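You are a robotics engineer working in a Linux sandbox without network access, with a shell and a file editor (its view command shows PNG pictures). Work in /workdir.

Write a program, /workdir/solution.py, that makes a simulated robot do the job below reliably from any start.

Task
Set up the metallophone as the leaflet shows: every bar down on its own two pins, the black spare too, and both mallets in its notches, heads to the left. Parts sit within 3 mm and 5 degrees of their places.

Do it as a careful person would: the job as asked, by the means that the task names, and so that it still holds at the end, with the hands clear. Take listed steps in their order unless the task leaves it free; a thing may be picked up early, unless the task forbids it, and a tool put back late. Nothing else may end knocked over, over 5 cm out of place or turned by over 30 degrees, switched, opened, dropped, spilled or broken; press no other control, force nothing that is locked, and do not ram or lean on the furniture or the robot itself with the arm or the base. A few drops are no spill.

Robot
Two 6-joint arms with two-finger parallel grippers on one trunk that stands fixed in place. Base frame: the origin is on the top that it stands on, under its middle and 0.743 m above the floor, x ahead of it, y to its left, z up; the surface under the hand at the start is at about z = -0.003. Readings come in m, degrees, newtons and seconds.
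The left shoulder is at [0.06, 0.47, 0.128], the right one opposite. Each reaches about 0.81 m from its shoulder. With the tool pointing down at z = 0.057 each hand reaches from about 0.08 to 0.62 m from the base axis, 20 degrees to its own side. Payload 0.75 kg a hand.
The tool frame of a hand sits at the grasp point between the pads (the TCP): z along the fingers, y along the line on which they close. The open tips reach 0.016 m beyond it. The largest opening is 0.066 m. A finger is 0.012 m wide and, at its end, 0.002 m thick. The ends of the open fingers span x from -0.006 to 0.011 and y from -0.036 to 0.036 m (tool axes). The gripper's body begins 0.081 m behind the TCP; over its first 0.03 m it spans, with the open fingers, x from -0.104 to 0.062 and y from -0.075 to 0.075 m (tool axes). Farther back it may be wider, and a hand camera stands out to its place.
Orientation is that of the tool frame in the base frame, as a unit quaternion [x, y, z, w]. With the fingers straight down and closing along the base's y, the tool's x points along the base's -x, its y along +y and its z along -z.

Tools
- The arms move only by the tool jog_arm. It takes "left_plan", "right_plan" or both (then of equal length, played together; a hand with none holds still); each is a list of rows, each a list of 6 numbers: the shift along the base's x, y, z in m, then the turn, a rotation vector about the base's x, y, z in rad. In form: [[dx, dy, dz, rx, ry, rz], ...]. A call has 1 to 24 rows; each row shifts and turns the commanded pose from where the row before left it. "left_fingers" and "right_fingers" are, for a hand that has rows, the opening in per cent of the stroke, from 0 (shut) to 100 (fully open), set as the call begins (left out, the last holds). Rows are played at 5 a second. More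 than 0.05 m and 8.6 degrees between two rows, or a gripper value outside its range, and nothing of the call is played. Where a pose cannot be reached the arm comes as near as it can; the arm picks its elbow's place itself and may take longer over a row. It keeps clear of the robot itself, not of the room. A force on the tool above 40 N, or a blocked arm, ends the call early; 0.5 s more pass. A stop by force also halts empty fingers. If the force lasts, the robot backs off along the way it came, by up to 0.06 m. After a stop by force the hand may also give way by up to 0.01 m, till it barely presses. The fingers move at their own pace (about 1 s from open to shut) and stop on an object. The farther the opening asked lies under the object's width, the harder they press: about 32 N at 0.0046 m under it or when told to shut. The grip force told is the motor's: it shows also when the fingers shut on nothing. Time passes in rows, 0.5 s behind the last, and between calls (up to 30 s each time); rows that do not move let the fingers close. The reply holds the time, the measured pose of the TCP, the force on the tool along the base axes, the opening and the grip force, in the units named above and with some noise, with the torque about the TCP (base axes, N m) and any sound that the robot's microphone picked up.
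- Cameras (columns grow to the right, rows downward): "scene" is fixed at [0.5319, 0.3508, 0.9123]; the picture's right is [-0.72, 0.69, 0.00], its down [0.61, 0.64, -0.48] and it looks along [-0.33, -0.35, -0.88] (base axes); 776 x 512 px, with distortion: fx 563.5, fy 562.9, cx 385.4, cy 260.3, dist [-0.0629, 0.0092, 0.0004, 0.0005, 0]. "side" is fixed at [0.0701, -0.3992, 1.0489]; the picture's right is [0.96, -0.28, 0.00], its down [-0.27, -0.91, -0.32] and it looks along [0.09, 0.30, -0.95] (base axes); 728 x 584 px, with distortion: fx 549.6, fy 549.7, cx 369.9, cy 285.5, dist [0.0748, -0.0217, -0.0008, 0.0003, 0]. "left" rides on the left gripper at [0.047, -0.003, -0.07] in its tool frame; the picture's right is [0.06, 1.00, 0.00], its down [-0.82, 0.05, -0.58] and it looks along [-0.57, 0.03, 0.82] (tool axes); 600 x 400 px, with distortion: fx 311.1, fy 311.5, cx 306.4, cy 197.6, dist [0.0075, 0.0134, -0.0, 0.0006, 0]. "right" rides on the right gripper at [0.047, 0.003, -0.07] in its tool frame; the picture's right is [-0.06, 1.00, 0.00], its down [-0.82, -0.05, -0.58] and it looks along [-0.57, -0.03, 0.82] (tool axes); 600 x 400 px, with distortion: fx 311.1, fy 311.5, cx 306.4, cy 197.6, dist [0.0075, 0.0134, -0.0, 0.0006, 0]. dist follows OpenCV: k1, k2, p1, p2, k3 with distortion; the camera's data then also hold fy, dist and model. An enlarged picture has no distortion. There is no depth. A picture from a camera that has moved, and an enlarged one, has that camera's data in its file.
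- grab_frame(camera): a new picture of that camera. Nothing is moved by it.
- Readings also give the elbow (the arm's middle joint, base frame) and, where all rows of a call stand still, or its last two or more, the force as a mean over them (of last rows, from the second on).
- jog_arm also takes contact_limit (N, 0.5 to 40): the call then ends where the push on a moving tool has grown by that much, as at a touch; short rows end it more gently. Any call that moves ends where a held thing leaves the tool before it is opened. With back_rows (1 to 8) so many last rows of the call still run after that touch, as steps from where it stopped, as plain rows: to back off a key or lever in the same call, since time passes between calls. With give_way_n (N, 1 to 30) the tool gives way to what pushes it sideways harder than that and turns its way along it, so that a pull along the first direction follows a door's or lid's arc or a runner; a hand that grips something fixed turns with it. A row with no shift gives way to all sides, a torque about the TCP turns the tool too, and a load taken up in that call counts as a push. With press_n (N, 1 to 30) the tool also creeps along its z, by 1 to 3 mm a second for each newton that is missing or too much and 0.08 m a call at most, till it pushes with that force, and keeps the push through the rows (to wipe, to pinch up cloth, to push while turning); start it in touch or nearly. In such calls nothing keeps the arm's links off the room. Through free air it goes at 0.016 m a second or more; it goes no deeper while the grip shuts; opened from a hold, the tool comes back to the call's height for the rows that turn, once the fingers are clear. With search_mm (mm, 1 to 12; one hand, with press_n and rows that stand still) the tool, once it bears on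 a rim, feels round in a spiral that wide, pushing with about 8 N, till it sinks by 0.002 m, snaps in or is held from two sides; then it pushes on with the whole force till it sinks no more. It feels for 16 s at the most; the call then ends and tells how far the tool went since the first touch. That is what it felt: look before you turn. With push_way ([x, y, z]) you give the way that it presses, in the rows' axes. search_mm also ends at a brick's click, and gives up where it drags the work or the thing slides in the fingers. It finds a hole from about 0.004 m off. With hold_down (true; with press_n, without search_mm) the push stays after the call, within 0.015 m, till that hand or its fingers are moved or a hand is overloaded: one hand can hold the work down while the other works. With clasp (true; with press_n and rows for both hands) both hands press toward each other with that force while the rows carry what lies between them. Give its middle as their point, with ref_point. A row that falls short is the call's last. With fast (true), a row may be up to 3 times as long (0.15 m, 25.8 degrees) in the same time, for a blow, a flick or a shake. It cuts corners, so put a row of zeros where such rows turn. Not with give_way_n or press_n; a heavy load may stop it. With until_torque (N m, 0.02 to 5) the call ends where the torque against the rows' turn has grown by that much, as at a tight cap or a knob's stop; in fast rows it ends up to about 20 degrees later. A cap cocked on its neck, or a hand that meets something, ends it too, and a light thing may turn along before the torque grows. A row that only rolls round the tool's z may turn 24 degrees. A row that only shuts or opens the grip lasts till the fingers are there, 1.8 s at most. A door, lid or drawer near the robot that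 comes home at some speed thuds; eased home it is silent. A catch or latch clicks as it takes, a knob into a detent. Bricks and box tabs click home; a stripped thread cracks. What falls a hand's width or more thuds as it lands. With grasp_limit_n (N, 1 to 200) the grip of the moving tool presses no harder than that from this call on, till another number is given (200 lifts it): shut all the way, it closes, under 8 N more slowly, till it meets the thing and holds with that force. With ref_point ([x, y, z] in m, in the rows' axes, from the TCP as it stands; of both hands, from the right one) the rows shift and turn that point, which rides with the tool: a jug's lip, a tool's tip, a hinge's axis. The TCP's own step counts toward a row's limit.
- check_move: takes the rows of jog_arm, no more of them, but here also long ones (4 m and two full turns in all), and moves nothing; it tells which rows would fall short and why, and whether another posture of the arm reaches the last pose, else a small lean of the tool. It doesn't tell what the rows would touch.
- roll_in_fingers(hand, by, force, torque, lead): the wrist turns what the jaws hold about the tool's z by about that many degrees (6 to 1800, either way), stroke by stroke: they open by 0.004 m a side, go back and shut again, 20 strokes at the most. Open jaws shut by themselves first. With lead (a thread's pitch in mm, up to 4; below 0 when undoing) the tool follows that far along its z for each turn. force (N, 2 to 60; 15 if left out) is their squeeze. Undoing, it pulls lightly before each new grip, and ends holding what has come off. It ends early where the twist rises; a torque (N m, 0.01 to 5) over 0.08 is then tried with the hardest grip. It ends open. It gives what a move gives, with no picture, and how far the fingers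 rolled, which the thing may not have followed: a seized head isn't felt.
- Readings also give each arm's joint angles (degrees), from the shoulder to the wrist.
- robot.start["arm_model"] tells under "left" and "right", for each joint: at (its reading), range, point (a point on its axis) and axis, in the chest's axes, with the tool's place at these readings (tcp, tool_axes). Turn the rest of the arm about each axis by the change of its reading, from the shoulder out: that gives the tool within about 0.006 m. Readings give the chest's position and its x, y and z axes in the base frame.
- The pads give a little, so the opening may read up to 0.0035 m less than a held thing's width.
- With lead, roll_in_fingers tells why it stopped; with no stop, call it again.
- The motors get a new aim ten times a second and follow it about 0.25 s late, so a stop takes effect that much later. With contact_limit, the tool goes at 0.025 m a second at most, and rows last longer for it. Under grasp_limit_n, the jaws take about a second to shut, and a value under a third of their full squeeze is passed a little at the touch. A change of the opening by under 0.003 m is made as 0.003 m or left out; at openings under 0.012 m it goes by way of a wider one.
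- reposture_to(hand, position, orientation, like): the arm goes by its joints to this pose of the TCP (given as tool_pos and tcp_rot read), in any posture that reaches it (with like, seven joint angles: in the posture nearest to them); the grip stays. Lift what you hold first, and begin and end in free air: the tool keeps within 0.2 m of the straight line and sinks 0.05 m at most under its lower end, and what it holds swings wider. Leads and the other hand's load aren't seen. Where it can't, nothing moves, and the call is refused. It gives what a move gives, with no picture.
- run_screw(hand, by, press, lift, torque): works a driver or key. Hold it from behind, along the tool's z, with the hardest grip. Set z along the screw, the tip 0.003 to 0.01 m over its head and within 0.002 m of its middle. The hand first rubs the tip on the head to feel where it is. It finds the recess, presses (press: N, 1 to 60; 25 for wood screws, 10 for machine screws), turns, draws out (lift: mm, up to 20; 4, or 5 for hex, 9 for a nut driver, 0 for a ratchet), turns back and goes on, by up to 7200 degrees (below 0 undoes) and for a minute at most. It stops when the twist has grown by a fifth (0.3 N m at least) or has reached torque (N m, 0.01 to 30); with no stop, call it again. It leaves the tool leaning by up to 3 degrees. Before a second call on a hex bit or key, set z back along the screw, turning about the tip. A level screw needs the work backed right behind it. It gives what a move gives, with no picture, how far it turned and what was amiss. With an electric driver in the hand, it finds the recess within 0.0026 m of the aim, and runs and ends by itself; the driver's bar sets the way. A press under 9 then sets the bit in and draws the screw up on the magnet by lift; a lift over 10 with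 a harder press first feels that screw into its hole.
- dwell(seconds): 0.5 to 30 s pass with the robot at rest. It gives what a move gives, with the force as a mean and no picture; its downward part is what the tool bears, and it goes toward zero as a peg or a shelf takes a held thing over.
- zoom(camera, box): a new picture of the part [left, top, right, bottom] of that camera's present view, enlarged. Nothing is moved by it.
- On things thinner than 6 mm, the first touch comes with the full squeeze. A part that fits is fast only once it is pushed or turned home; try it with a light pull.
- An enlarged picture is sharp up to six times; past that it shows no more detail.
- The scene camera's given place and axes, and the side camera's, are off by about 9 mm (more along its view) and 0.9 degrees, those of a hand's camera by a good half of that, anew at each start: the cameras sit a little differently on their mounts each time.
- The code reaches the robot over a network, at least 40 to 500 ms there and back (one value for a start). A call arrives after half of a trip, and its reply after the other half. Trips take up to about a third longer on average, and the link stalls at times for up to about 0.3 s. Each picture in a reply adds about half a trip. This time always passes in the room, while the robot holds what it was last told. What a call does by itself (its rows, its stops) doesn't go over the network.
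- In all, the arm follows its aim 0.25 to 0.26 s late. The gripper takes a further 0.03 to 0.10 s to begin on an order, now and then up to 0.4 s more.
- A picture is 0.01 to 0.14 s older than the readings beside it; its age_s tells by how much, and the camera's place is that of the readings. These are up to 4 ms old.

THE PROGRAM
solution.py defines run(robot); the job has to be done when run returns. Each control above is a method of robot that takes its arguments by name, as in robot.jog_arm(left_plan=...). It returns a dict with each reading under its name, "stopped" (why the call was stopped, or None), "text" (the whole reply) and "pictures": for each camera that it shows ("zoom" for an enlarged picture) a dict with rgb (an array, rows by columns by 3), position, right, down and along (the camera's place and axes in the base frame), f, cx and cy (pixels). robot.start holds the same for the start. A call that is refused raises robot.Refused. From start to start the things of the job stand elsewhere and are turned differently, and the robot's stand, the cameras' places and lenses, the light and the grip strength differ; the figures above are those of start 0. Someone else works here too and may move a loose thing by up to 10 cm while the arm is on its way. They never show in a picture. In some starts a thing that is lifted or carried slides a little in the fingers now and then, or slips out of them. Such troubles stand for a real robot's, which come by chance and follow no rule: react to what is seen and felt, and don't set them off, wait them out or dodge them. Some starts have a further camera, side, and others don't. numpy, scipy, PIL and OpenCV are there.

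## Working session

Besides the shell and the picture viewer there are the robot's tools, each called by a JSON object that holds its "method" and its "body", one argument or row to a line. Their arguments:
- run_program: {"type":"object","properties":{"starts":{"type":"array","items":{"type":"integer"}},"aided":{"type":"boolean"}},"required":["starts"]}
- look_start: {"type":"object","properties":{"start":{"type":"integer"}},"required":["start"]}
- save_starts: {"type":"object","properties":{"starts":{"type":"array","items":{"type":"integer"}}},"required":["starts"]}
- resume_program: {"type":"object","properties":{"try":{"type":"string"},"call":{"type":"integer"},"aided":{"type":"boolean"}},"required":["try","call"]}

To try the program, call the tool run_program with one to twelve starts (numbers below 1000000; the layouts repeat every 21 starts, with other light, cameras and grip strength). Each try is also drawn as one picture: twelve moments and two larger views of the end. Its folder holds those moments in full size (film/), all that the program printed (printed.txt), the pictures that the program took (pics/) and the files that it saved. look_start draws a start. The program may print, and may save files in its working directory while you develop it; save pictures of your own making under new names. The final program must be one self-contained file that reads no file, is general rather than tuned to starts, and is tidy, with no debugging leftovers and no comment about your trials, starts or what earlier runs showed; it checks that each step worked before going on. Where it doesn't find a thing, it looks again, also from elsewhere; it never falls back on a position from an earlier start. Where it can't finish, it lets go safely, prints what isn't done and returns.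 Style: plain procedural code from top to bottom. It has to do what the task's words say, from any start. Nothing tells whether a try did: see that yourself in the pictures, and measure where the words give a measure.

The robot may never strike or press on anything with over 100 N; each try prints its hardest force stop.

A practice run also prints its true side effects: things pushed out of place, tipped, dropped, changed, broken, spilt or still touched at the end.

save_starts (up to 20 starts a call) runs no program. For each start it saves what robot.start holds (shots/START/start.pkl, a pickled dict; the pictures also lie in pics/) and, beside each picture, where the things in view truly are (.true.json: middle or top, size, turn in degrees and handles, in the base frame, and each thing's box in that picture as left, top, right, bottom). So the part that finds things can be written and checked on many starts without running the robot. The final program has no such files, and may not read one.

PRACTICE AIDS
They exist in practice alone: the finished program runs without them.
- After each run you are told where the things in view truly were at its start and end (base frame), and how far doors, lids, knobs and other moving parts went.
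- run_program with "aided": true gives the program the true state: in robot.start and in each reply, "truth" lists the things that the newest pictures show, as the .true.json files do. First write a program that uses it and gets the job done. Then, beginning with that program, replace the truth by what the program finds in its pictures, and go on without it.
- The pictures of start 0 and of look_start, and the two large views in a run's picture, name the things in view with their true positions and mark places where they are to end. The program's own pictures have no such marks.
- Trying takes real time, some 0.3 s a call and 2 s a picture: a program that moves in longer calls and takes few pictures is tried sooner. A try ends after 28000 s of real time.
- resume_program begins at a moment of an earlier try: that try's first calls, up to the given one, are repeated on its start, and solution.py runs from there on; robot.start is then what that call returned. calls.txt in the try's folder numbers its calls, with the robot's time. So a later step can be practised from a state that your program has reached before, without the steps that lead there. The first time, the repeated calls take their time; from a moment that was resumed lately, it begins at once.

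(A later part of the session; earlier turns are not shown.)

View /workdir/m0.png

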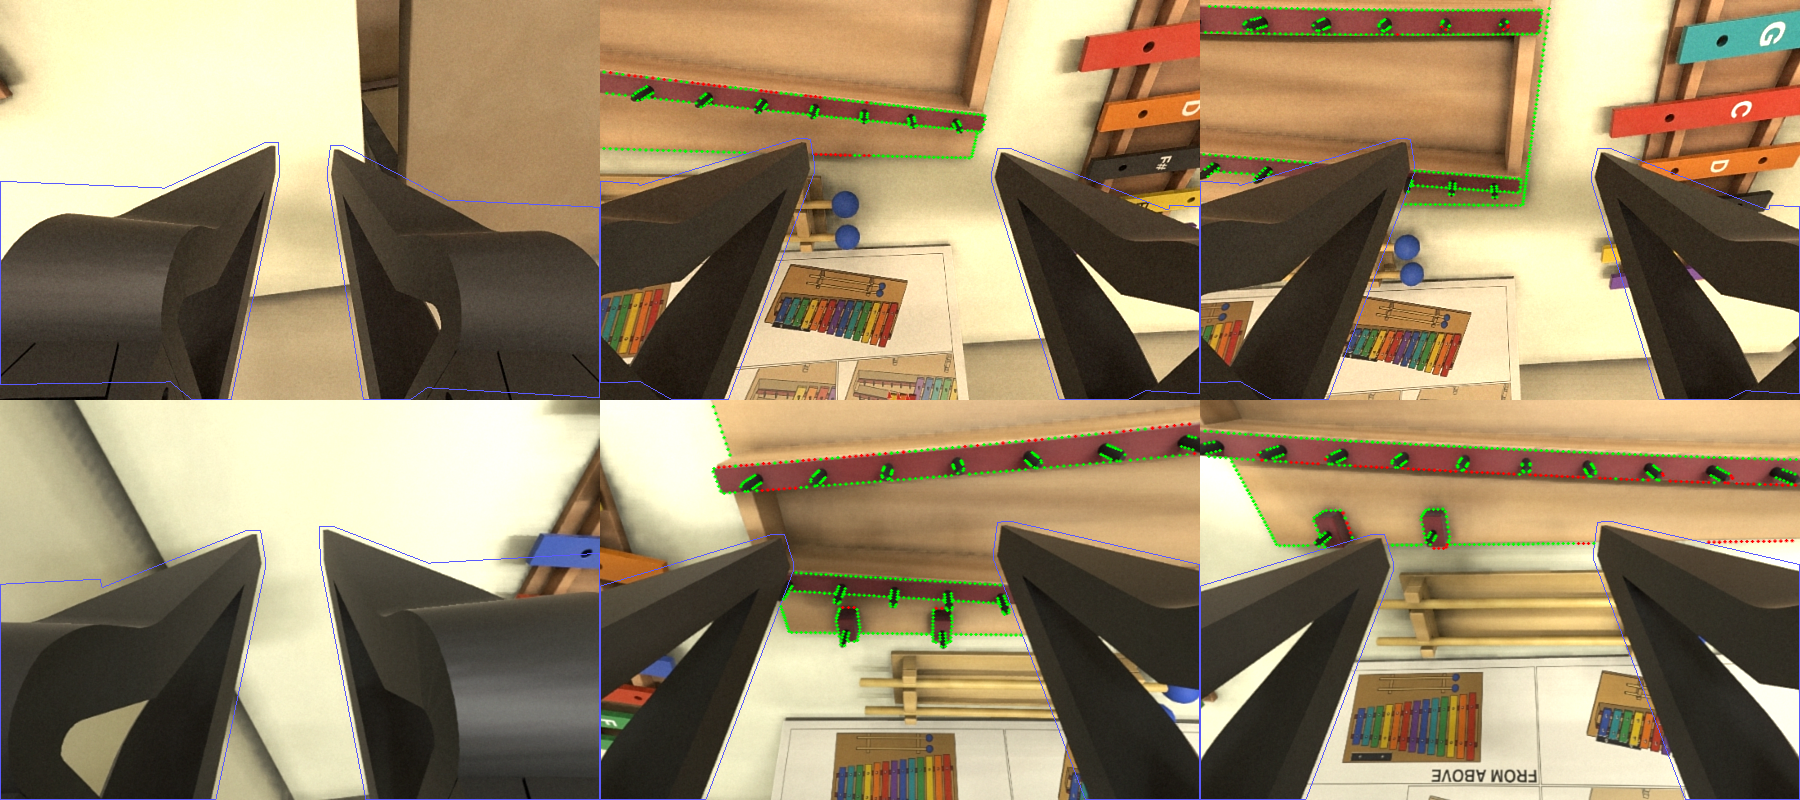

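```bash
cd /workdir; ls; cat src/a_head.py src/b_model.py
```

```text
ba.py
camfix18.npy
dev.py
err12.pkl
explib.py
m0.png
m1.png
mont.py
pics
runs
shots
solution.py
src
start0
t1.py
t2.py
t3.py
t4.py
tab.py
tri.py
"""Sets up the metallophone: the spare bar, the bars from long to short, then the two mallets."""
from types import SimpleNamespace

import cv2
import numpy as np
from scipy.spatial.transform import Rotation

MM = 0.001
DEG = np.pi / 180
UP = np.array([0.0, 0.0, 1.0])


# ---------------------------------------------------------------- poses

def pose(position=(0, 0, 0), rotation=None):
    T = np.eye(4)
    T[:3, 3] = position
    if rotation is not None:
        T[:3, :3] = rotation
    return T


def turn(vector):
    return Rotation.from_rotvec(vector).as_matrix()


def turn_of(R):
    return Rotation.from_matrix(R[:3, :3]).as_rotvec()


def flat(x, y, z, yaw=0.0):
    return pose((x, y, z), turn(UP * yaw))


def inv(T):
    return pose(-T[:3, :3].T @ T[:3, 3], T[:3, :3].T)


def moved(T, points):
    return np.asarray(points) @ T[:3, :3].T + T[:3, 3]


def shifted(T, shift):
    return pose(T[:3, 3] + shift, T[:3, :3])


def yaw_of(T):
    return np.arctan2(T[1, 0], T[0, 0])


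def wrap(angle):
    return (angle + np.pi) % (2 * np.pi) - np.pi


def unit(v):
    return v / (np.linalg.norm(v, axis=-1, keepdims=True) + 1e-12)


def norm(v):
    return np.linalg.norm(v, axis=-1)


def twist(d):
    """The pose change for six numbers: a shift and a rotation vector."""
    return pose(d[:3], turn(d[3:]))


def twist_of(T):
    return np.r_[T[:3, 3], turn_of(T)]


def carry(T):
    """The matrix that takes a twist given in the axes of T to the axes that T is given in."""
    A = np.zeros((6, 6))
    A[:3, :3] = A[3:, 3:] = T[:3, :3]
    A[:3, 3:] = np.cross(T[:3, 3], T[:3, :3].T).T
    return A


def doubt(shift, tilt, about=None):
    """Covariance of a pose: shifts in mm and turns in degrees, along and about the axes of a pose."""
    sigma = np.r_[np.ones(3) * shift * MM, np.ones(3) * tilt * DEG]
    A = np.eye(6) if about is None else carry(about)
    return A @ np.diag(sigma ** 2) @ A.T


# ---------------------------------------------------------------- shapes of the things

COLOURS = {'red': (175, 35, 38), 'orange': (215, 105, 35), 'yellow': (205, 165, 35), 'green': (45, 125, 50),
           'teal': (35, 135, 135), 'blue': (35, 65, 150), 'purple': (95, 45, 135), 'black': (38, 38, 38),
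           'wood': (165, 120, 75), 'felt': (95, 35, 36), 'pin': (24, 24, 24), 'table': (195, 185, 160),
           'ball': (30, 70, 150), 'stick': (205, 160, 105)}
SCALE = ['red', 'orange', 'yellow', 'green', 'teal', 'blue', 'purple']
G = dict(pitch=27, mid=27, node=0.276, felt=42.7, feltw=9.7, feltt=2.7, pinr=1.7, pinh=15, pint=3.5, pine=0.8, rail=180,
         sx=112, sy=104, sz=22.6, bw=11.4, bl=19.4, board=10, hole=3.2, barw=20, bart=5, n0=-75, n1=85, ny=-88.4, ng=15.7,
         nw=8.9, nt=9.7, nz=24, ntop=31.3, nl=56.5, railw=12, ball=11, stick=3.5, mlen=244, L0=172, dL=6.5, bx=189.7, by=117.7,
         ax=20,ay=20,az=-12,tey=0,tbx=6,tby=1.5,tz=16,tcx=-6,tcy=0,tcz=16,dx=-15,dy=0,dz=-20)


def solid(kind, centre, half, colour, trust=1.0, slant=0.0, taper=1.0):
    """A box, an upright rod, a lying stick, a ball or a hole; sizes in mm."""
    A = np.diag(np.asarray(half, float) * MM)
    A[1, 0] = slant * A[0, 0]
    if kind == 'stick':
        kind, A = 'rod', A[:, [1, 2, 0]]
    return SimpleNamespace(kind=kind, c=np.asarray(centre, float) * MM, A=A, colour=colour, trust=trust, taper=taper)


def placed(shape, T):
    return [SimpleNamespace(**{**vars(s), 'c': moved(T, s.c), 'A': T[:3, :3] @ s.A}) for s in shape]


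def bar_shape(colour, length):
    """A bar about its middle: x across it, y along it, the letter on top."""
    holes = [solid('hole', (0, side * G['node'] * length, G['bart']/2), (G['hole'], G['hole'], G['bart']), colour) for side in (-1, 1)]
    return [solid('box', (0, 0, 0), (G['barw']/2, length / 2, G['bart']/2), colour)] + holes


def pin_shape(x, y, z):
    h=G['pinh']-G['pint']; r=G['pinr']
    return [solid('rod', (x, y, z + h/2), (r, r, h/2), 'pin'),
            solid('rod', (x, y, z + h+G['pint']/2), (r, r, G['pint']/2), 'pin', taper=G['pine']/r)]


def notch_shape(x, y, floor):
    top = G['ntop'] - G['board'] + floor; z=G['nz']-G['board']+floor
    parts = [solid('box', (x, y, (floor+z)/2), (G['nt']/2, G['nl']/2, (z-floor)/2), 'wood', 0.5)]
    a=G['ng']+G['nw']/2; b=G['nl']/2
    for mid, half in ((0, G['ng']-G['nw']/2), (-(a+b)/2, (b-a)/2), ((a+b)/2, (b-a)/2)):
        parts.append(solid('box', (x, y + mid, (z+top)/2), (G['nt']/2, half, (top-z)/2), 'wood', 0.5))
    return parts


def frame_shape():
    """The frame over the middle of its foot: x from the long bars to the short ones, y away from the player."""
    parts = [solid('box', (0, 0, G['board']/2), (G['bx'], G['by'], G['board']/2), 'wood', 0.4)]
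    f=G['felt']; t=G['feltt']
    for side in (-1, 1):
        y, slant = G['mid'] + side * G['node'] * (G['L0']-6*G['dL']), -side * G['node'] * G['dL'] / G['pitch']
        parts.append(solid('box', (0, y, (f-t+G['board'])/2), (G['rail'], G['railw']/2, (f-t-G['board'])/2), 'wood', 0, slant))
        parts.append(solid('box', (0, y, f-t/2), (G['rail'], G['feltw']/2, t/2), 'felt', 1, slant))
        for x in G['pitch'] * np.arange(-6, 7):
            parts += pin_shape(x, y + slant * x, f)
        parts.append(solid('box', (side * 176, G['mid'], 24), (5, 36.7 - side * 11.7, 14), 'wood', 0))
        x = G['sx'] + side * G['node'] * 114
        parts.append(solid('box', (x, G['sy'], (G['sz']+G['board'])/2), (G['bw']/2, G['bl']/2, (G['sz']-G['board'])/2), 'felt', 0.7))
        parts += pin_shape(x, G['sy'], G['sz'])
    return parts + notch_shape(G['n0'], G['ny'], G['board']) + notch_shape(G['n1'], G['ny'], G['board'])


def mallet_shape():
    """A mallet about the middle of its head, the stick along x."""
    r=G['ball']; e=G['mlen']-r
    return [solid('ball', (0, 0, 0), (r, r, r), 'ball'), solid('stick', ((e+r)/2, 0, 0), ((e-r)/2, G['stick'], G['stick']), 'stick')]


FINGER = np.array([(13.5, 14.4, -13.4), (7.4, 1.9, 16.1), (7.4, 0.2, 16.1), (-2.3, 0.05, 15.8), (-15.8, 3.8, -21.4)]) * MM


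def finger_outline(width):
    """The edges by which the hand's camera sees the two fingers, in the tool's axes."""
    parts = []
    for side in (-1, 1):
        points = (FINGER + (0, width / 2, 0)) * (1, side, 1)
        for a, b, out in zip(points, points[1:], ((1, 0, 1), (1, 0, 1), (0, -side, 0), (0, -side, 0))):
            A = np.array([out, np.cross(out, b - a), (b - a) / 2]).T
            parts.append(SimpleNamespace(kind='line', c=(a + b) / 2, A=A, colour='pin', trust=1.0, taper=1.0))
    return parts
```

```bash
cd /workdir; cat src/c_track.py; cat dev.py; cat ba.py
```

```text
# ---------------------------------------------------------------- fitting shapes to a picture

OPPONENT = np.array([[0.2, 0.2, 0.2], [0.707, -0.707, 0.0], [0.408, 0.408, -0.816]], np.float32)
BOX_EDGES = np.array([np.roll([[[0, 0, 1], [a, 0, 0], [0, b, 0]]], k, axis=2)[0]
                      for k in range(3) for a in (-1, 1) for b in (-1, 1)], float)


def tone(rgb):
    """Brightness and two hue axes; differences of these don't depend on exposure or colour cast."""
    return np.log(np.asarray(rgb, np.float32) + 14) @ OPPONENT.T


def view_of(picture):
    R = np.array([picture['right'], picture['down'], picture['along']]).T
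    rgb = np.asarray(picture['rgb'])
    return SimpleNamespace(T=pose(picture['position'], Rotation.from_matrix(R).as_matrix()), rgb=rgb, tone=tone(rgb),
                           f=np.array([picture['f'], picture.get('fy', picture['f'])]),
                           centre=np.array([picture['cx'], picture['cy']]),
                           dist=np.array(picture.get('dist', np.zeros(5))), size=np.array(rgb.shape[1::-1]),
                           hidden=np.zeros(rgb.shape[:2], np.uint8))


def project(view, points):
    """Pixels of points given in the camera's axes."""
    depth = np.maximum(points[..., 2], 0.005)
    x, y = np.clip(points[..., 0] / depth, -2, 2), np.clip(points[..., 1] / depth, -2, 2)
    k1, k2, p1, p2, k3 = view.dist
    r2 = np.minimum(x * x + y * y, 2.0)
    gain = 1 + r2 * (k1 + r2 * (k2 + r2 * k3))
    bent = [x * gain + 2 * p1 * x * y + p2 * (r2 + 2 * x * x), y * gain + p1 * (r2 + 2 * y * y) + 2 * p2 * x * y]
    return np.stack(bent, -1) * view.f + view.centre


def sample(image, pixels):
    """An image's values at an array of pixels with two or more dimensions."""
    grid = pixels.reshape(pixels.shape[0], -1, 2).astype(np.float32)
    values = cv2.remap(image, grid, None, cv2.INTER_LINEAR, borderMode=cv2.BORDER_REPLICATE)
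    return values.reshape(pixels.shape[:-1] + image.shape[2:])


def in_sight(view, pixels, margin=3):
    inside = np.all((pixels > margin) & (pixels < view.size - 1 - margin), -1)
    at = np.clip(np.round(pixels), 0, view.size - 1).astype(int)
    return inside & (view.hidden[at[..., 1], at[..., 0]] == 0)


def outline(s):
    """The edges of a solid given in the camera's axes: rows of start, end, outward way, and whether it is a crease."""
    if s.kind == 'box':
        along, one, two = (BOX_EDGES[:, k] @ s.A.T for k in range(3))
        middle = s.c + one + two
        normals = [unit(BOX_EDGES[:, k] @ np.linalg.inv(s.A)) for k in (1, 2)]
        front = [np.sum(n * unit(middle), 1) < -0.02 for n in normals]
        out = np.where(front[0][:, None], two, one)
        keep = front[0] | front[1]
        return (middle - along)[keep], (middle + along)[keep], unit(out)[keep], (front[0] & front[1])[keep]
    radius, axis = norm(s.A[:, 0]), s.A[:, 2]
    if s.kind == 'line':
        return (s.c - axis)[None], (s.c + axis)[None], unit(s.A.T[:1]), np.zeros(1, bool)
    if s.kind == 'rod':
        across = unit(np.cross(axis, s.c))
        out = np.array([across, -across])
        return s.c - axis + out * radius, s.c + axis + out * radius * s.taper, out, np.zeros(2, bool)
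    if s.kind == 'ball':
        a = unit(np.cross(s.c, [0.3, 1, 0]))
        b = unit(np.cross(s.c, a))
        radius /= np.sqrt(max(1 - (radius / norm(s.c)) ** 2, 0.1))
    else:
        a, b = unit(s.A[:, 0]), unit(s.A[:, 1])
    angle = np.linspace(0, 2 * np.pi, 17)[:, None]
    ring = np.cos(angle) * a + np.sin(angle) * b
    out = unit(ring[1:] + ring[:-1]) * (1 if s.kind == 'ball' else -1)
    ring = s.c + ring * radius * 1.015
    return ring[:-1], ring[1:], out, np.zeros(16, bool)


def first_hit(solids, rays, skip):
    """For rays from the camera: the solid that each meets first (-1 for none), and at what multiple of its length."""
    best, which = np.full(len(rays), np.inf), np.full(len(rays), -1)
    for k, s in enumerate(solids):
        if s.kind in ('hole', 'line'):
            continue
        B = np.linalg.inv(s.A * ([0.85, 0.85, 1] if s.kind == 'rod' else 0.8 if s.kind == 'ball' else 1))
        origin, way = -B @ s.c, rays @ B.T + 1e-12
        a, b = (-1 - origin) / way, (1 - origin) / way
        near, far = np.minimum(a, b).max(1), np.maximum(a, b).min(1)
        hit = (near < far) & (near > 0) & (near < best) & (skip != k)
        for hole in solids[k + 1:k + 3]:
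            if hole.kind == 'hole':
                hit[hit] = norm(rays[hit] * near[hit, None] - hole.c) > norm(hole.A[:, 0])
        best[hit], which[hit] = near[hit], k
    return which, best


def edge_points(view, T, shape, others=(), spacing=5.0):
    """Points on the visible edges of a shape at T (camera's axes), with the change of tone expected across each."""
    solids = placed(shape, T) + list(others)
    rows = []
    for k, s in enumerate(solids[:len(shape)]):
        if s.trust > 0 and not (s.kind == 'hole' and s.A[:, 2] @ s.c > 0):
            edges = outline(s)
            rows.append(np.c_[edges + (np.full(len(edges[0]), k),)])
    rows = np.concatenate(rows)
    start, end = rows[:, 0:3], rows[:, 3:6]
    span = norm(end - start) * view.f[0] / np.maximum((start[:, 2] + end[:, 2]) / 2, 0.06) / spacing
    count = np.clip(np.round(span), 1, 150).astype(int)
    index = np.repeat(np.arange(len(rows)), count)
    share = (np.arange(len(index)) - np.repeat(np.cumsum(count) - count, count) + 0.5) / count[index]
    points = start[index] + share[:, None] * (end - start)[index]
    pixels = project(view, points)
    keep = in_sight(view, pixels) & (points[:, 2] > 0.02)
    points, pixels, index = points[keep], pixels[keep], index[keep]
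    along, out, crease, owner = unit(end - start)[index], rows[index, 6:9], rows[index, 9] > 0, rows[index, 10].astype(int)
    tangent = project(view, points + along * MM) - pixels
    normal = unit(tangent[:, ::-1] * [1, -1])
    normal *= np.sign(np.sum(normal * (project(view, points + out * MM) - pixels), 1) + 1e-12)[:, None]
    step = np.c_[normal * points[:, 2:] / view.f * 1.5, np.zeros(len(points))]
    is_hole = np.array([s.kind == 'hole' for s in solids])[owner]
    skip = np.where(is_hole, np.where(np.array([s.kind == 'box' for s in solids])[owner - 1], owner - 1, owner - 2), owner)
    _, inner = first_hit(solids, points - step, skip)
    behind, outer = first_hit(solids, points + step, skip)
    tones = tone([COLOURS[s.colour] for s in solids] + [COLOURS['table']])
    change = tones[behind] - tones[owner]
    change[is_hole] = (tone(COLOURS['pin']) - tones[owner[is_hole]]) * [1, 0.5, 0.5]
    plain = crease | (norm(change) < 0.05)
    weight = np.array([s.trust for s in solids])[owner] * np.clip(span / count, 0.2, 1)[index]
    slack = 1 - 1.5 * MM / norm(points)
    keep = (inner > slack) & (outer > 1 - 4 * MM / norm(points)) & (norm(tangent) > 0.15 * view.f[0] * MM / points[:, 2])
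    keep &= ~plain | (np.array([s.colour == 'wood' for s in solids])[owner])
    change[plain] = [1, 0, 0]
    return SimpleNamespace(points=points[keep], pixels=pixels[keep], normal=normal[keep], change=unit(change[keep]),
                           plain=plain[keep], weight=(weight * np.where(plain, 0.4, 1))[keep], owner=owner[keep])


def agreement(steps, edges):
    """How well tone steps (points, ..., 3) match those expected at the edge points."""
    shape = (-1,) + (1,) * (steps.ndim - 2)
    along = np.sum(steps * edges.change.reshape(shape + (3,)), -1)
    along = np.where(edges.plain.reshape(shape), np.abs(along), np.maximum(along, 0))
    return along * along / (norm(steps) + 1e-6)


def find_edges(view, edges, reach):
    """For each edge point: how far along its normal the matching edge lies in the picture, and how clear it is."""
    offsets = np.arange(-reach - 2, reach + 2.01, 0.5)
    line = edges.pixels[:, None] + offsets[:, None] * edges.normal[:, None]
    side = edges.normal[:, None, ::-1] * [1, -1]
    profile = sum(sample(view.tone, line + k * side) for k in (-1.5, -0.5, 0.5, 1.5)) / 4
    steps = (profile[:, 6:] + profile[:, 5:-1] + profile[:, 4:-2] - profile[:, 2:-4] - profile[:, 1:-5] - profile[:, :-6]) / 3
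    match, offsets = agreement(steps, edges), offsets[3:-3]
    peak = (match[:, 1:-1] >= match[:, 2:]) & (match[:, 1:-1] > match[:, :-2])
    merit = peak * np.sqrt(match[:, 1:-1]) * np.exp(-0.5 * (offsets[1:-1] / reach) ** 2)
    at, row = merit.argmax(1) + 1, np.arange(len(match))
    before, top, after = match[row, at - 1], match[row, at], match[row, at + 1]
    fine = np.clip(0.25 * (before - after) / np.minimum(before - 2 * top + after, -1e-9), -0.25, 0.25)
    return offsets[at] + fine, np.clip((top - 0.015) / 0.06, 0, 1) * (merit.max(1) > 0)


def edge_slopes(view, T, edges):
    """How far each edge point goes along its normal (pixels) for a twist of the shape in its own axes."""
    x, y, z = edges.points.T
    n = edges.normal * view.f
    pull = np.c_[n[:, 0] / z, n[:, 1] / z, -(n[:, 0] * x + n[:, 1] * y) / z ** 2] @ T[:3, :3]
    return np.c_[pull, np.cross(moved(inv(T), edges.points), pull)]


def search_pose(view, T, shape, cov, others):
    """Tries many poses around T, narrowing in on the one whose edges the picture supports best."""
    random = np.random.default_rng(0)
    edges = edge_points(view, T, shape, others, 7.0)
    if len(edges.points) < 8:
        return T
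    use = random.permutation(len(edges.points))[:260]
    edges = SimpleNamespace(**{key: value[use] for key, value in vars(edges).items()})
    local, slopes = moved(inv(T), edges.points), edge_slopes(view, T, edges)
    pivot = carry(pose(local.mean(0)))
    back = np.linalg.inv(pivot)
    prior = back @ cov @ back.T
    slopes, local, middle = slopes @ pivot, local - local.mean(0), T @ pose(local.mean(0))
    stiff = np.linalg.inv(prior)
    spread = np.sqrt(np.mean(np.sum(slopes @ prior * slopes, 1)))
    trials = random.multivariate_normal(np.zeros(6), prior * 1.5, 2500)
    trials[0] = 0
    blur = np.clip(spread / 4, 1.2, 5.0)
    while True:
        soft = cv2.GaussianBlur(view.tone, (0, 0), blur * 0.7)
        R = T[:3, :3] @ turn(trials[:, 3:])
        points = np.einsum('hij,nj->nhi', R, local, optimize=True) + moved(middle, trials[:, :3])
        pixels = project(view, points.astype(np.float32))
        step = edges.normal[:, None] * blur
        match = agreement(sample(soft, pixels + step) - sample(soft, pixels - step), edges)
        match = np.where(in_sight(view, pixels, 0), match / (match + 0.1), 0.15)
        score = edges.weight @ match / edges.weight.sum() - 0.002 * np.sum(trials @ stiff * trials, 1)
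        best = trials[np.argsort(-score)[:20]]
        if blur < 1.2:
            return middle @ twist(best[0]) @ inv(inv(T) @ middle)
        blur *= 0.7
        near = np.linalg.inv(slopes.T @ slopes / len(slopes) / (1.5 * blur) ** 2 + stiff * 4)
        trials = np.repeat(best, 35, 0) + random.multivariate_normal(np.zeros(6), near, 700)
        trials[:20] = best


def fit_pose(view, T0, shape, cov, others=(), search=True):
    """Fits a shape expected at T0 (camera's axes) with covariance cov (its own axes) to the edges in a picture."""
    T = search_pose(view, T0, shape, cov, others) if search else T0
    stiff = np.linalg.inv(cov)
    for reach in (4.0, 3.0, 2.0, 2.0):
        edges = edge_points(view, T, shape, others)
        if len(edges.points) < 8:
            return SimpleNamespace(T=T0, cov=cov, support=0.0, count=0, off=0.0)
        gap, clear = find_edges(view, edges, reach)
        slopes, so_far, d = edge_slopes(view, T, edges), twist_of(inv(T0) @ T), np.zeros(6)
        for _ in range(4):
            weight = edges.weight * clear / (1 + ((gap - slopes @ d) / (0.3 * reach)) ** 2) ** 2
            know = (slopes.T * weight) @ slopes + stiff
            d = np.linalg.solve(know, (slopes.T * weight) @ gap - stiff @ so_far)
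        T = T @ twist(d)
    good = clear * (np.abs(gap - slopes @ d) < 1.2)
    firm = edges.weight * ~edges.plain
    so_far = twist_of(inv(T0) @ T)
    return SimpleNamespace(T=T, cov=np.linalg.inv(know), support=firm @ good / (firm.sum() + 1e-9), count=firm @ good,
                           off=np.sqrt(so_far @ stiff @ so_far), edges=edges, good=good, gap=gap - slopes @ d)


def hide_fingers(view, mount, width):
    """Marks the part of a hand's picture that its fingers and their carriages cover."""
    view.hidden[:] = 0
    for side in (-1, 1):
        outer, inner = FINGER[1] + 2.2 * (FINGER[0] - FINGER[1]), FINGER[3] + 1.8 * (FINGER[4] - FINGER[3])
        finger = np.vstack([outer, FINGER[1:4], inner])
        carriage = np.array([(x, y, z) for x, z in ((27, -41), (0, -55), (22, -55)) for y in (8, 60)]) * MM
        for points in (finger, carriage):
            pixels = project(view, moved(inv(mount), (points + (0, width / 2, 0)) * (1, side, 1)))
            cv2.fillConvexPoly(view.hidden, cv2.convexHull(np.round(pixels).astype(np.int32)), 1)
    view.hidden = cv2.dilate(view.hidden, np.ones((9, 9), np.uint8))
import glob,json,sys,time,pickle,os
from PIL import Image
for f in sorted(glob.glob('/workdir/src/[a-y]_*.py')): exec(compile(open(f).read(),f,'exec'),globals())
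np.set_printoptions(suppress=True,linewidth=170,precision=3)
def loadpic(p):
    p=p[:-4] if p.endswith('.png') else p
    j=json.load(open(p+'.json')); j['rgb']=np.array(Image.open(p+'.png').convert('RGB')); return j
def draw(view,fits,scale=2,gain=1.3,label=None):
    im=cv2.resize(np.clip(view.rgb*float(gain),0,255).astype(np.uint8),None,fx=scale,fy=scale,interpolation=cv2.INTER_CUBIC)
    cs,_=cv2.findContours(cv2.resize(view.hidden,None,fx=scale,fy=scale,interpolation=cv2.INTER_NEAREST),cv2.RETR_LIST,cv2.CHAIN_APPROX_NONE)
    cv2.drawContours(im,cs,-1,(90,90,255),1)
    for f in fits:
        if not hasattr(f,'edges'): continue
        for u,g,pl in zip(f.edges.pixels,f.good,f.edges.plain):
            c=((0,255,255) if pl else (0,255,0)) if g>0.4 else ((255,160,255) if pl else (255,0,0))
            cv2.circle(im,tuple(np.round(((u+0.5)*scale-0.5)*4).astype(int)),4,c,-1,cv2.LINE_AA,2)
    if label: cv2.putText(im,label,(4,14),0,0.5,(255,255,255),1,cv2.LINE_AA)
    return im
def sheet(ims,cols=2,out='/workdir/m0.png'):
    h=max(i.shape[0] for i in ims);w=max(i.shape[1] for i in ims)
    W=np.zeros((h*((len(ims)+cols-1)//cols),w*cols,3),np.uint8)
    for k,i in enumerate(ims): W[(k//cols)*h:(k//cols)*h+i.shape[0],(k%cols)*w:(k%cols)*w+i.shape[1]]=i
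    Image.fromarray(W).save(out)
from dev import *
def ba(items,mk,keys,its=6,reach=(3,3,2,2,2,2)):
    # items: dict(view,T,cov,T0,arg)
    for it in range(its):
        n=len(keys); H=np.eye(n)*1e-2; b=np.zeros(n); keep=[]
        for I in items:
            sh=mk(I.get('arg')); v=I['view']; T=I['T']
            e=edge_points(v,T,sh,I.get('others',()),3.0)
            gap,clear=find_edges(v,e,reach[it]*I.get('rs',1)); S=edge_slopes(v,T,e)
            loc=moved(inv(T),e.points)
            c=np.array([s.c for s in sh]);A=np.array([s.A for s in sh])
            u=np.einsum('nij,nj->ni',np.linalg.inv(A)[e.owner],loc-c[e.owner])
            P=np.zeros((len(u),n))
            for j,k in enumerate(keys):
                h=0.01 if abs(G[k])>1 else 1e-4
                G[k]+=h; s2=mk(I.get('arg')); G[k]-=h
                c2=np.array([s.c for s in s2]);A2=np.array([s.A for s in s2])
                P[:,j]=np.sum(S[:,:3]*(c2[e.owner]+np.einsum('nij,nj->ni',A2[e.owner],u)-loc),1)/h
            w=e.weight*clear/(1+(gap/(0.5*reach[it]*I.get('rs',1)))**2)
            st=np.linalg.inv(I['cov']); K=(S.T*w)@S+st; B=(S.T*w)@P; g=(S.T*w)@gap-st@twist_of(inv(I['T0'])@T)
            Ki=np.linalg.inv(K); H+=(P.T*w)@P-B.T@Ki@B; b+=(P.T*w)@gap-B.T@Ki@g; keep.append((Ki,B,g))
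            I['rms']=np.sqrt(w@gap**2/w.sum())
        d=np.linalg.solve(H,b)
        for k,x in zip(keys,d): G[k]+=x
        for I,(Ki,B,g) in zip(items,keep): I['T']=I['T']@twist(Ki@(g-B@d))
    sd=np.sqrt(np.diag(np.linalg.inv(H)))
    print(' '.join(f'{k}={G[k]:.4g}({s:.2g})' for k,s in zip(keys,sd))); print([round(I['rms'],2) for I in items])
if __name__=='__main__':
    G['pinr']=2.1; G['pine']=1.0
    items=[]
    for D,F,L in [('runs/006_start18/pics/',flat(0.243,-0.021,-0.004,-88*DEG),[('005_zoom',),('006_zoom','005'),('007_zoom','005'),('008_zoom','005'),('009_zoom','005'),('011_zoom',),('012_zoom','011'),('013_zoom','011'),('014_zoom','011'),('019_right',),('022_right',),('023_zoom','022'),('024_zoom','022'),('028_right',),('029_zoom','028'),('033_right',),('034_zoom','033'),('037_right',),('038_zoom','037')]),
      ('runs/005_start6/pics/',flat(0.2,-0.058,-0.007,-92*DEG),[('007_right',),('008_zoom','007'),('009_zoom','007'),('020_right',),('021_zoom','020')]),
      ('runs/003_start3/pics/',flat(0.244,0.012,-0.009,91*DEG),[('005_zoom',)])]:
        Ts={}
        for n,*ref in L:
            v=view_of(loadpic(D+n)); T0=inv(v.T)@F
            if 'right' in n or (ref and len(Ts) and v.T[2,3]<0.4):
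                dark=cv2.morphologyEx((v.rgb.max(2)<62).astype(np.uint8),cv2.MORPH_OPEN,np.ones((21,21)))
                v.hidden=cv2.dilate(dark,np.ones((11,11)))
            cov=doubt(9,0.7,inv(T0)) if v.T[2,3]>0.4 else doubt(5,2.5,inv(T0)@pose((0,-0.01,0.09)))
            if ref: T0=Ts[ref[0]]; cov=doubt(0.3,0.08,inv(T0))
            f=fit_pose(v,T0,frame_shape(),cov); Ts[n[:3]]=f.T
            print(n,round(f.support,2),round(f.count))
            items.append(dict(view=v,T=f.T,T0=T0,cov=cov*4))
    ba(items,lambda a:frame_shape(),['mid','node','felt','feltw','feltt','pinr','pinh','rail','sx','sy','sz','bw','bl','n0','n1','ny','ng','nw','nt','nz','ntop','nl','bx','by'])
    ims=[draw(I['view'],[fit_pose(I['view'],I['T'],frame_shape(),doubt(0.3,0.1),search=False)],1) for I in items]
    sheet([ims[k] for k in (1,3,11,12,14,16)],3)
```

```bash
cd /workdir; cat solution.py; cat explib.py; cat mont.py; ls runs; ls runs/007_start12 | head; ls shots/0 shots/0/pics
```

```text
import numpy as np, cv2, pickle
from scipy.spatial.transform import Rotation as Rot
LOG=[]
class S: pass
def Rdown(yaw):
    return Rot.from_euler('z',yaw,degrees=True).as_matrix()@np.diag([-1.,1,-1])
def pose(r,h): return np.array(r[h+'_tool_pos']), Rot.from_quat(r[h+'_tcp_rot']).as_matrix()
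def rec(r,tag=''):
    LOG.append((tag,{k:v for k,v in r.items() if k not in('pictures',)}))
    if 'left_tool_pos' in r: S.r=r
    return r
def go(robot,h,p,R,step=0.03,fing=None,it=1,**kw):
    for k in range(it):
        p0,R0=pose(S.r,h)
        d=np.array(p)-p0; w=Rot.from_matrix(R@R0.T).as_rotvec()
        n=int(max(1,np.ceil(np.linalg.norm(d)/step),np.ceil(np.degrees(np.linalg.norm(w))/8)))
        rows=[[*map(float,d/n),*map(float,w/n)]]*n+[[0.]*6]
        while rows:
            a={h+'_plan':rows[:24]}; rows=rows[24:]
            if fing is not None: a[h+'_fingers']=fing
            r=rec(robot.jog_arm(**a,**kw),'go')
        p1,R1=pose(r,h)
        print('go',h,np.round(p,4),'err mm',np.round((p1-p)*1000,1),'rot',np.round(np.degrees(Rot.from_matrix(R1@R.T).as_rotvec()),2),r['stopped'],r[h+'_force'],[v for k,v in r.items() if 'reach' in k],r['time'])
    return r
def grab(robot,cam,tag=''):
    r=robot.grab_frame(camera=cam); LOG.append(('pic',dict(cam=cam,tag=tag,pic=r['pictures'][cam],r={k:v for k,v in S.r.items() if k!='pictures'})))
def run(robot):
    rec(robot.start); LOG.append(('start',robot.start))
    rng=np.random.default_rng(1)
    go(robot,'left',[0.35,0.58,0.12],Rdown(0))
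    go(robot,'right',[0.35,-0.58,0.12],Rdown(0))
    for h in ('left','right'):
        for f in (100,70,45,30,12,0):
            r=rec(robot.jog_arm(**{h+'_plan':[[0]*6]*5,h+'_fingers':f})); grab(robot,h,'finger')
            if f in(30,0): robot.zoom(camera=h,box=[230,90,380,190])
        rec(robot.jog_arm(**{h+'_plan':[[0]*6]*5,h+'_fingers':100}))
    # start 12: frame (0.21,-0.036) yaw -80
    R=Rot.from_euler('y',-20,degrees=True).as_matrix()@Rdown(10)
    go(robot,'right',[0.3,-0.2,0.2],Rdown(10))
    go(robot,'right',[0.42,-0.10,0.18],R,it=2); grab(robot,'right','leaf')
    robot.zoom(camera='right',box=[180,30,420,190])
    robot.zoom(camera='right',box=[180,110,420,270])
    for h,sg in (('right',-1),('left',1)):
        for k in range(14):
            p=[rng.uniform(0.17,0.3),sg*rng.uniform(0.0,0.12)-0.02+0.04*(sg>0),rng.uniform(0.09,0.16)]
            yaw=[10,10,10,10,10,10,-sg*60,-sg*90,-sg*90,-sg*130,-sg*170,-sg*170,-sg*90,10][k]
            if abs(yaw)>100: p[0]=rng.uniform(0.26,0.3)
            go(robot,h,p,Rdown(yaw)); grab(robot,h,'frame')
        go(robot,h,[0.24,sg*0.08-0.02,0.14],Rdown(10)); grab(robot,h,'line')
        for d in ([0,0,-0.025],[0,0,-0.025],[0.004,0,0],[0.004,0,0],[-0.008,0,0],[0,0.008,0],[0,-0.008,0],[0,0,0.01]):
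            rec(robot.jog_arm(**{h+'_plan':[d+[0,0,0],[0]*6]})); grab(robot,h,'line')
        go(robot,h,[0.3,sg*0.2,0.2],Rdown(0))
        go(robot,h,[0.3,sg*0.5,0.2],Rdown(0))
    pickle.dump(LOG,open('log.pkl','wb'))
import numpy as np, cv2, pickle
from scipy.spatial.transform import Rotation as Rot
LOG=[]
class S: pass
def Rdown(yaw):
    return Rot.from_euler('z',yaw,degrees=True).as_matrix()@np.diag([-1.,1,-1])
def pose(r,h): return np.array(r[h+'_tool_pos']), Rot.from_quat(r[h+'_tcp_rot']).as_matrix()
def rec(r,tag=''):
    LOG.append((tag,{k:v for k,v in r.items() if k not in('pictures',)}))
    if 'left_tool_pos' in r: S.r=r
    return r
def go(robot,h,p,R,step=0.03,fing=None,it=1,**kw):
    for k in range(it):
        p0,R0=pose(S.r,h)
        d=np.array(p)-p0; w=Rot.from_matrix(R@R0.T).as_rotvec()
        n=int(max(1,np.ceil(np.linalg.norm(d)/step),np.ceil(np.degrees(np.linalg.norm(w))/8)))
        rows=[[*map(float,d/n),*map(float,w/n)]]*n+[[0.]*6]
        while rows:
            a={h+'_plan':rows[:24]}; rows=rows[24:]
            if fing is not None: a[h+'_fingers']=fing
            r=rec(robot.jog_arm(**a,**kw),'go')
        p1,R1=pose(r,h)
        print('go',h,np.round(p,4),'err mm',np.round((p1-p)*1000,1),'rot',np.round(np.degrees(Rot.from_matrix(R1@R.T).as_rotvec()),2),r['stopped'],r[h+'_force'],[v for k,v in r.items() if 'reach' in k],r['time'])
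    return r
import sys
from PIL import Image, ImageDraw
def mont(files,out='m0.png',cols=3,scale=1.0):
    ims=[Image.open(f).convert('RGB') for f in files]
    if scale!=1: ims=[i.resize((int(i.width*scale),int(i.height*scale)),Image.LANCZOS) for i in ims]
    w=max(i.width for i in ims);h=max(i.height for i in ims)
    rows=(len(ims)+cols-1)//cols
    W=Image.new('RGB',(w*cols,h*rows))
    for k,(im,f) in enumerate(zip(ims,files)):
        ImageDraw.Draw(im).text((3,3),f.split('/')[-1],fill=(255,255,0))
        W.paste(im,((k%cols)*w,(k//cols)*h))
    W.save(out)
if __name__=='__main__':
    mont(sys.argv[3:],cols=int(sys.argv[1]),scale=float(sys.argv[2]))
003_start3
004_start9
005_start6
006_start18
007_start12
calls.txt
film
film.png
log.pkl
pics
printed.txt
solution.py
shots/0:
pics
start.pkl

shots/0/pics:
000_left.json
000_left.png
000_left.true.json
000_right.json
000_right.png
000_right.true.json
000_scene.json
000_scene.png
000_scene.true.json
000_side.json
000_side.png
000_side.true.json
```

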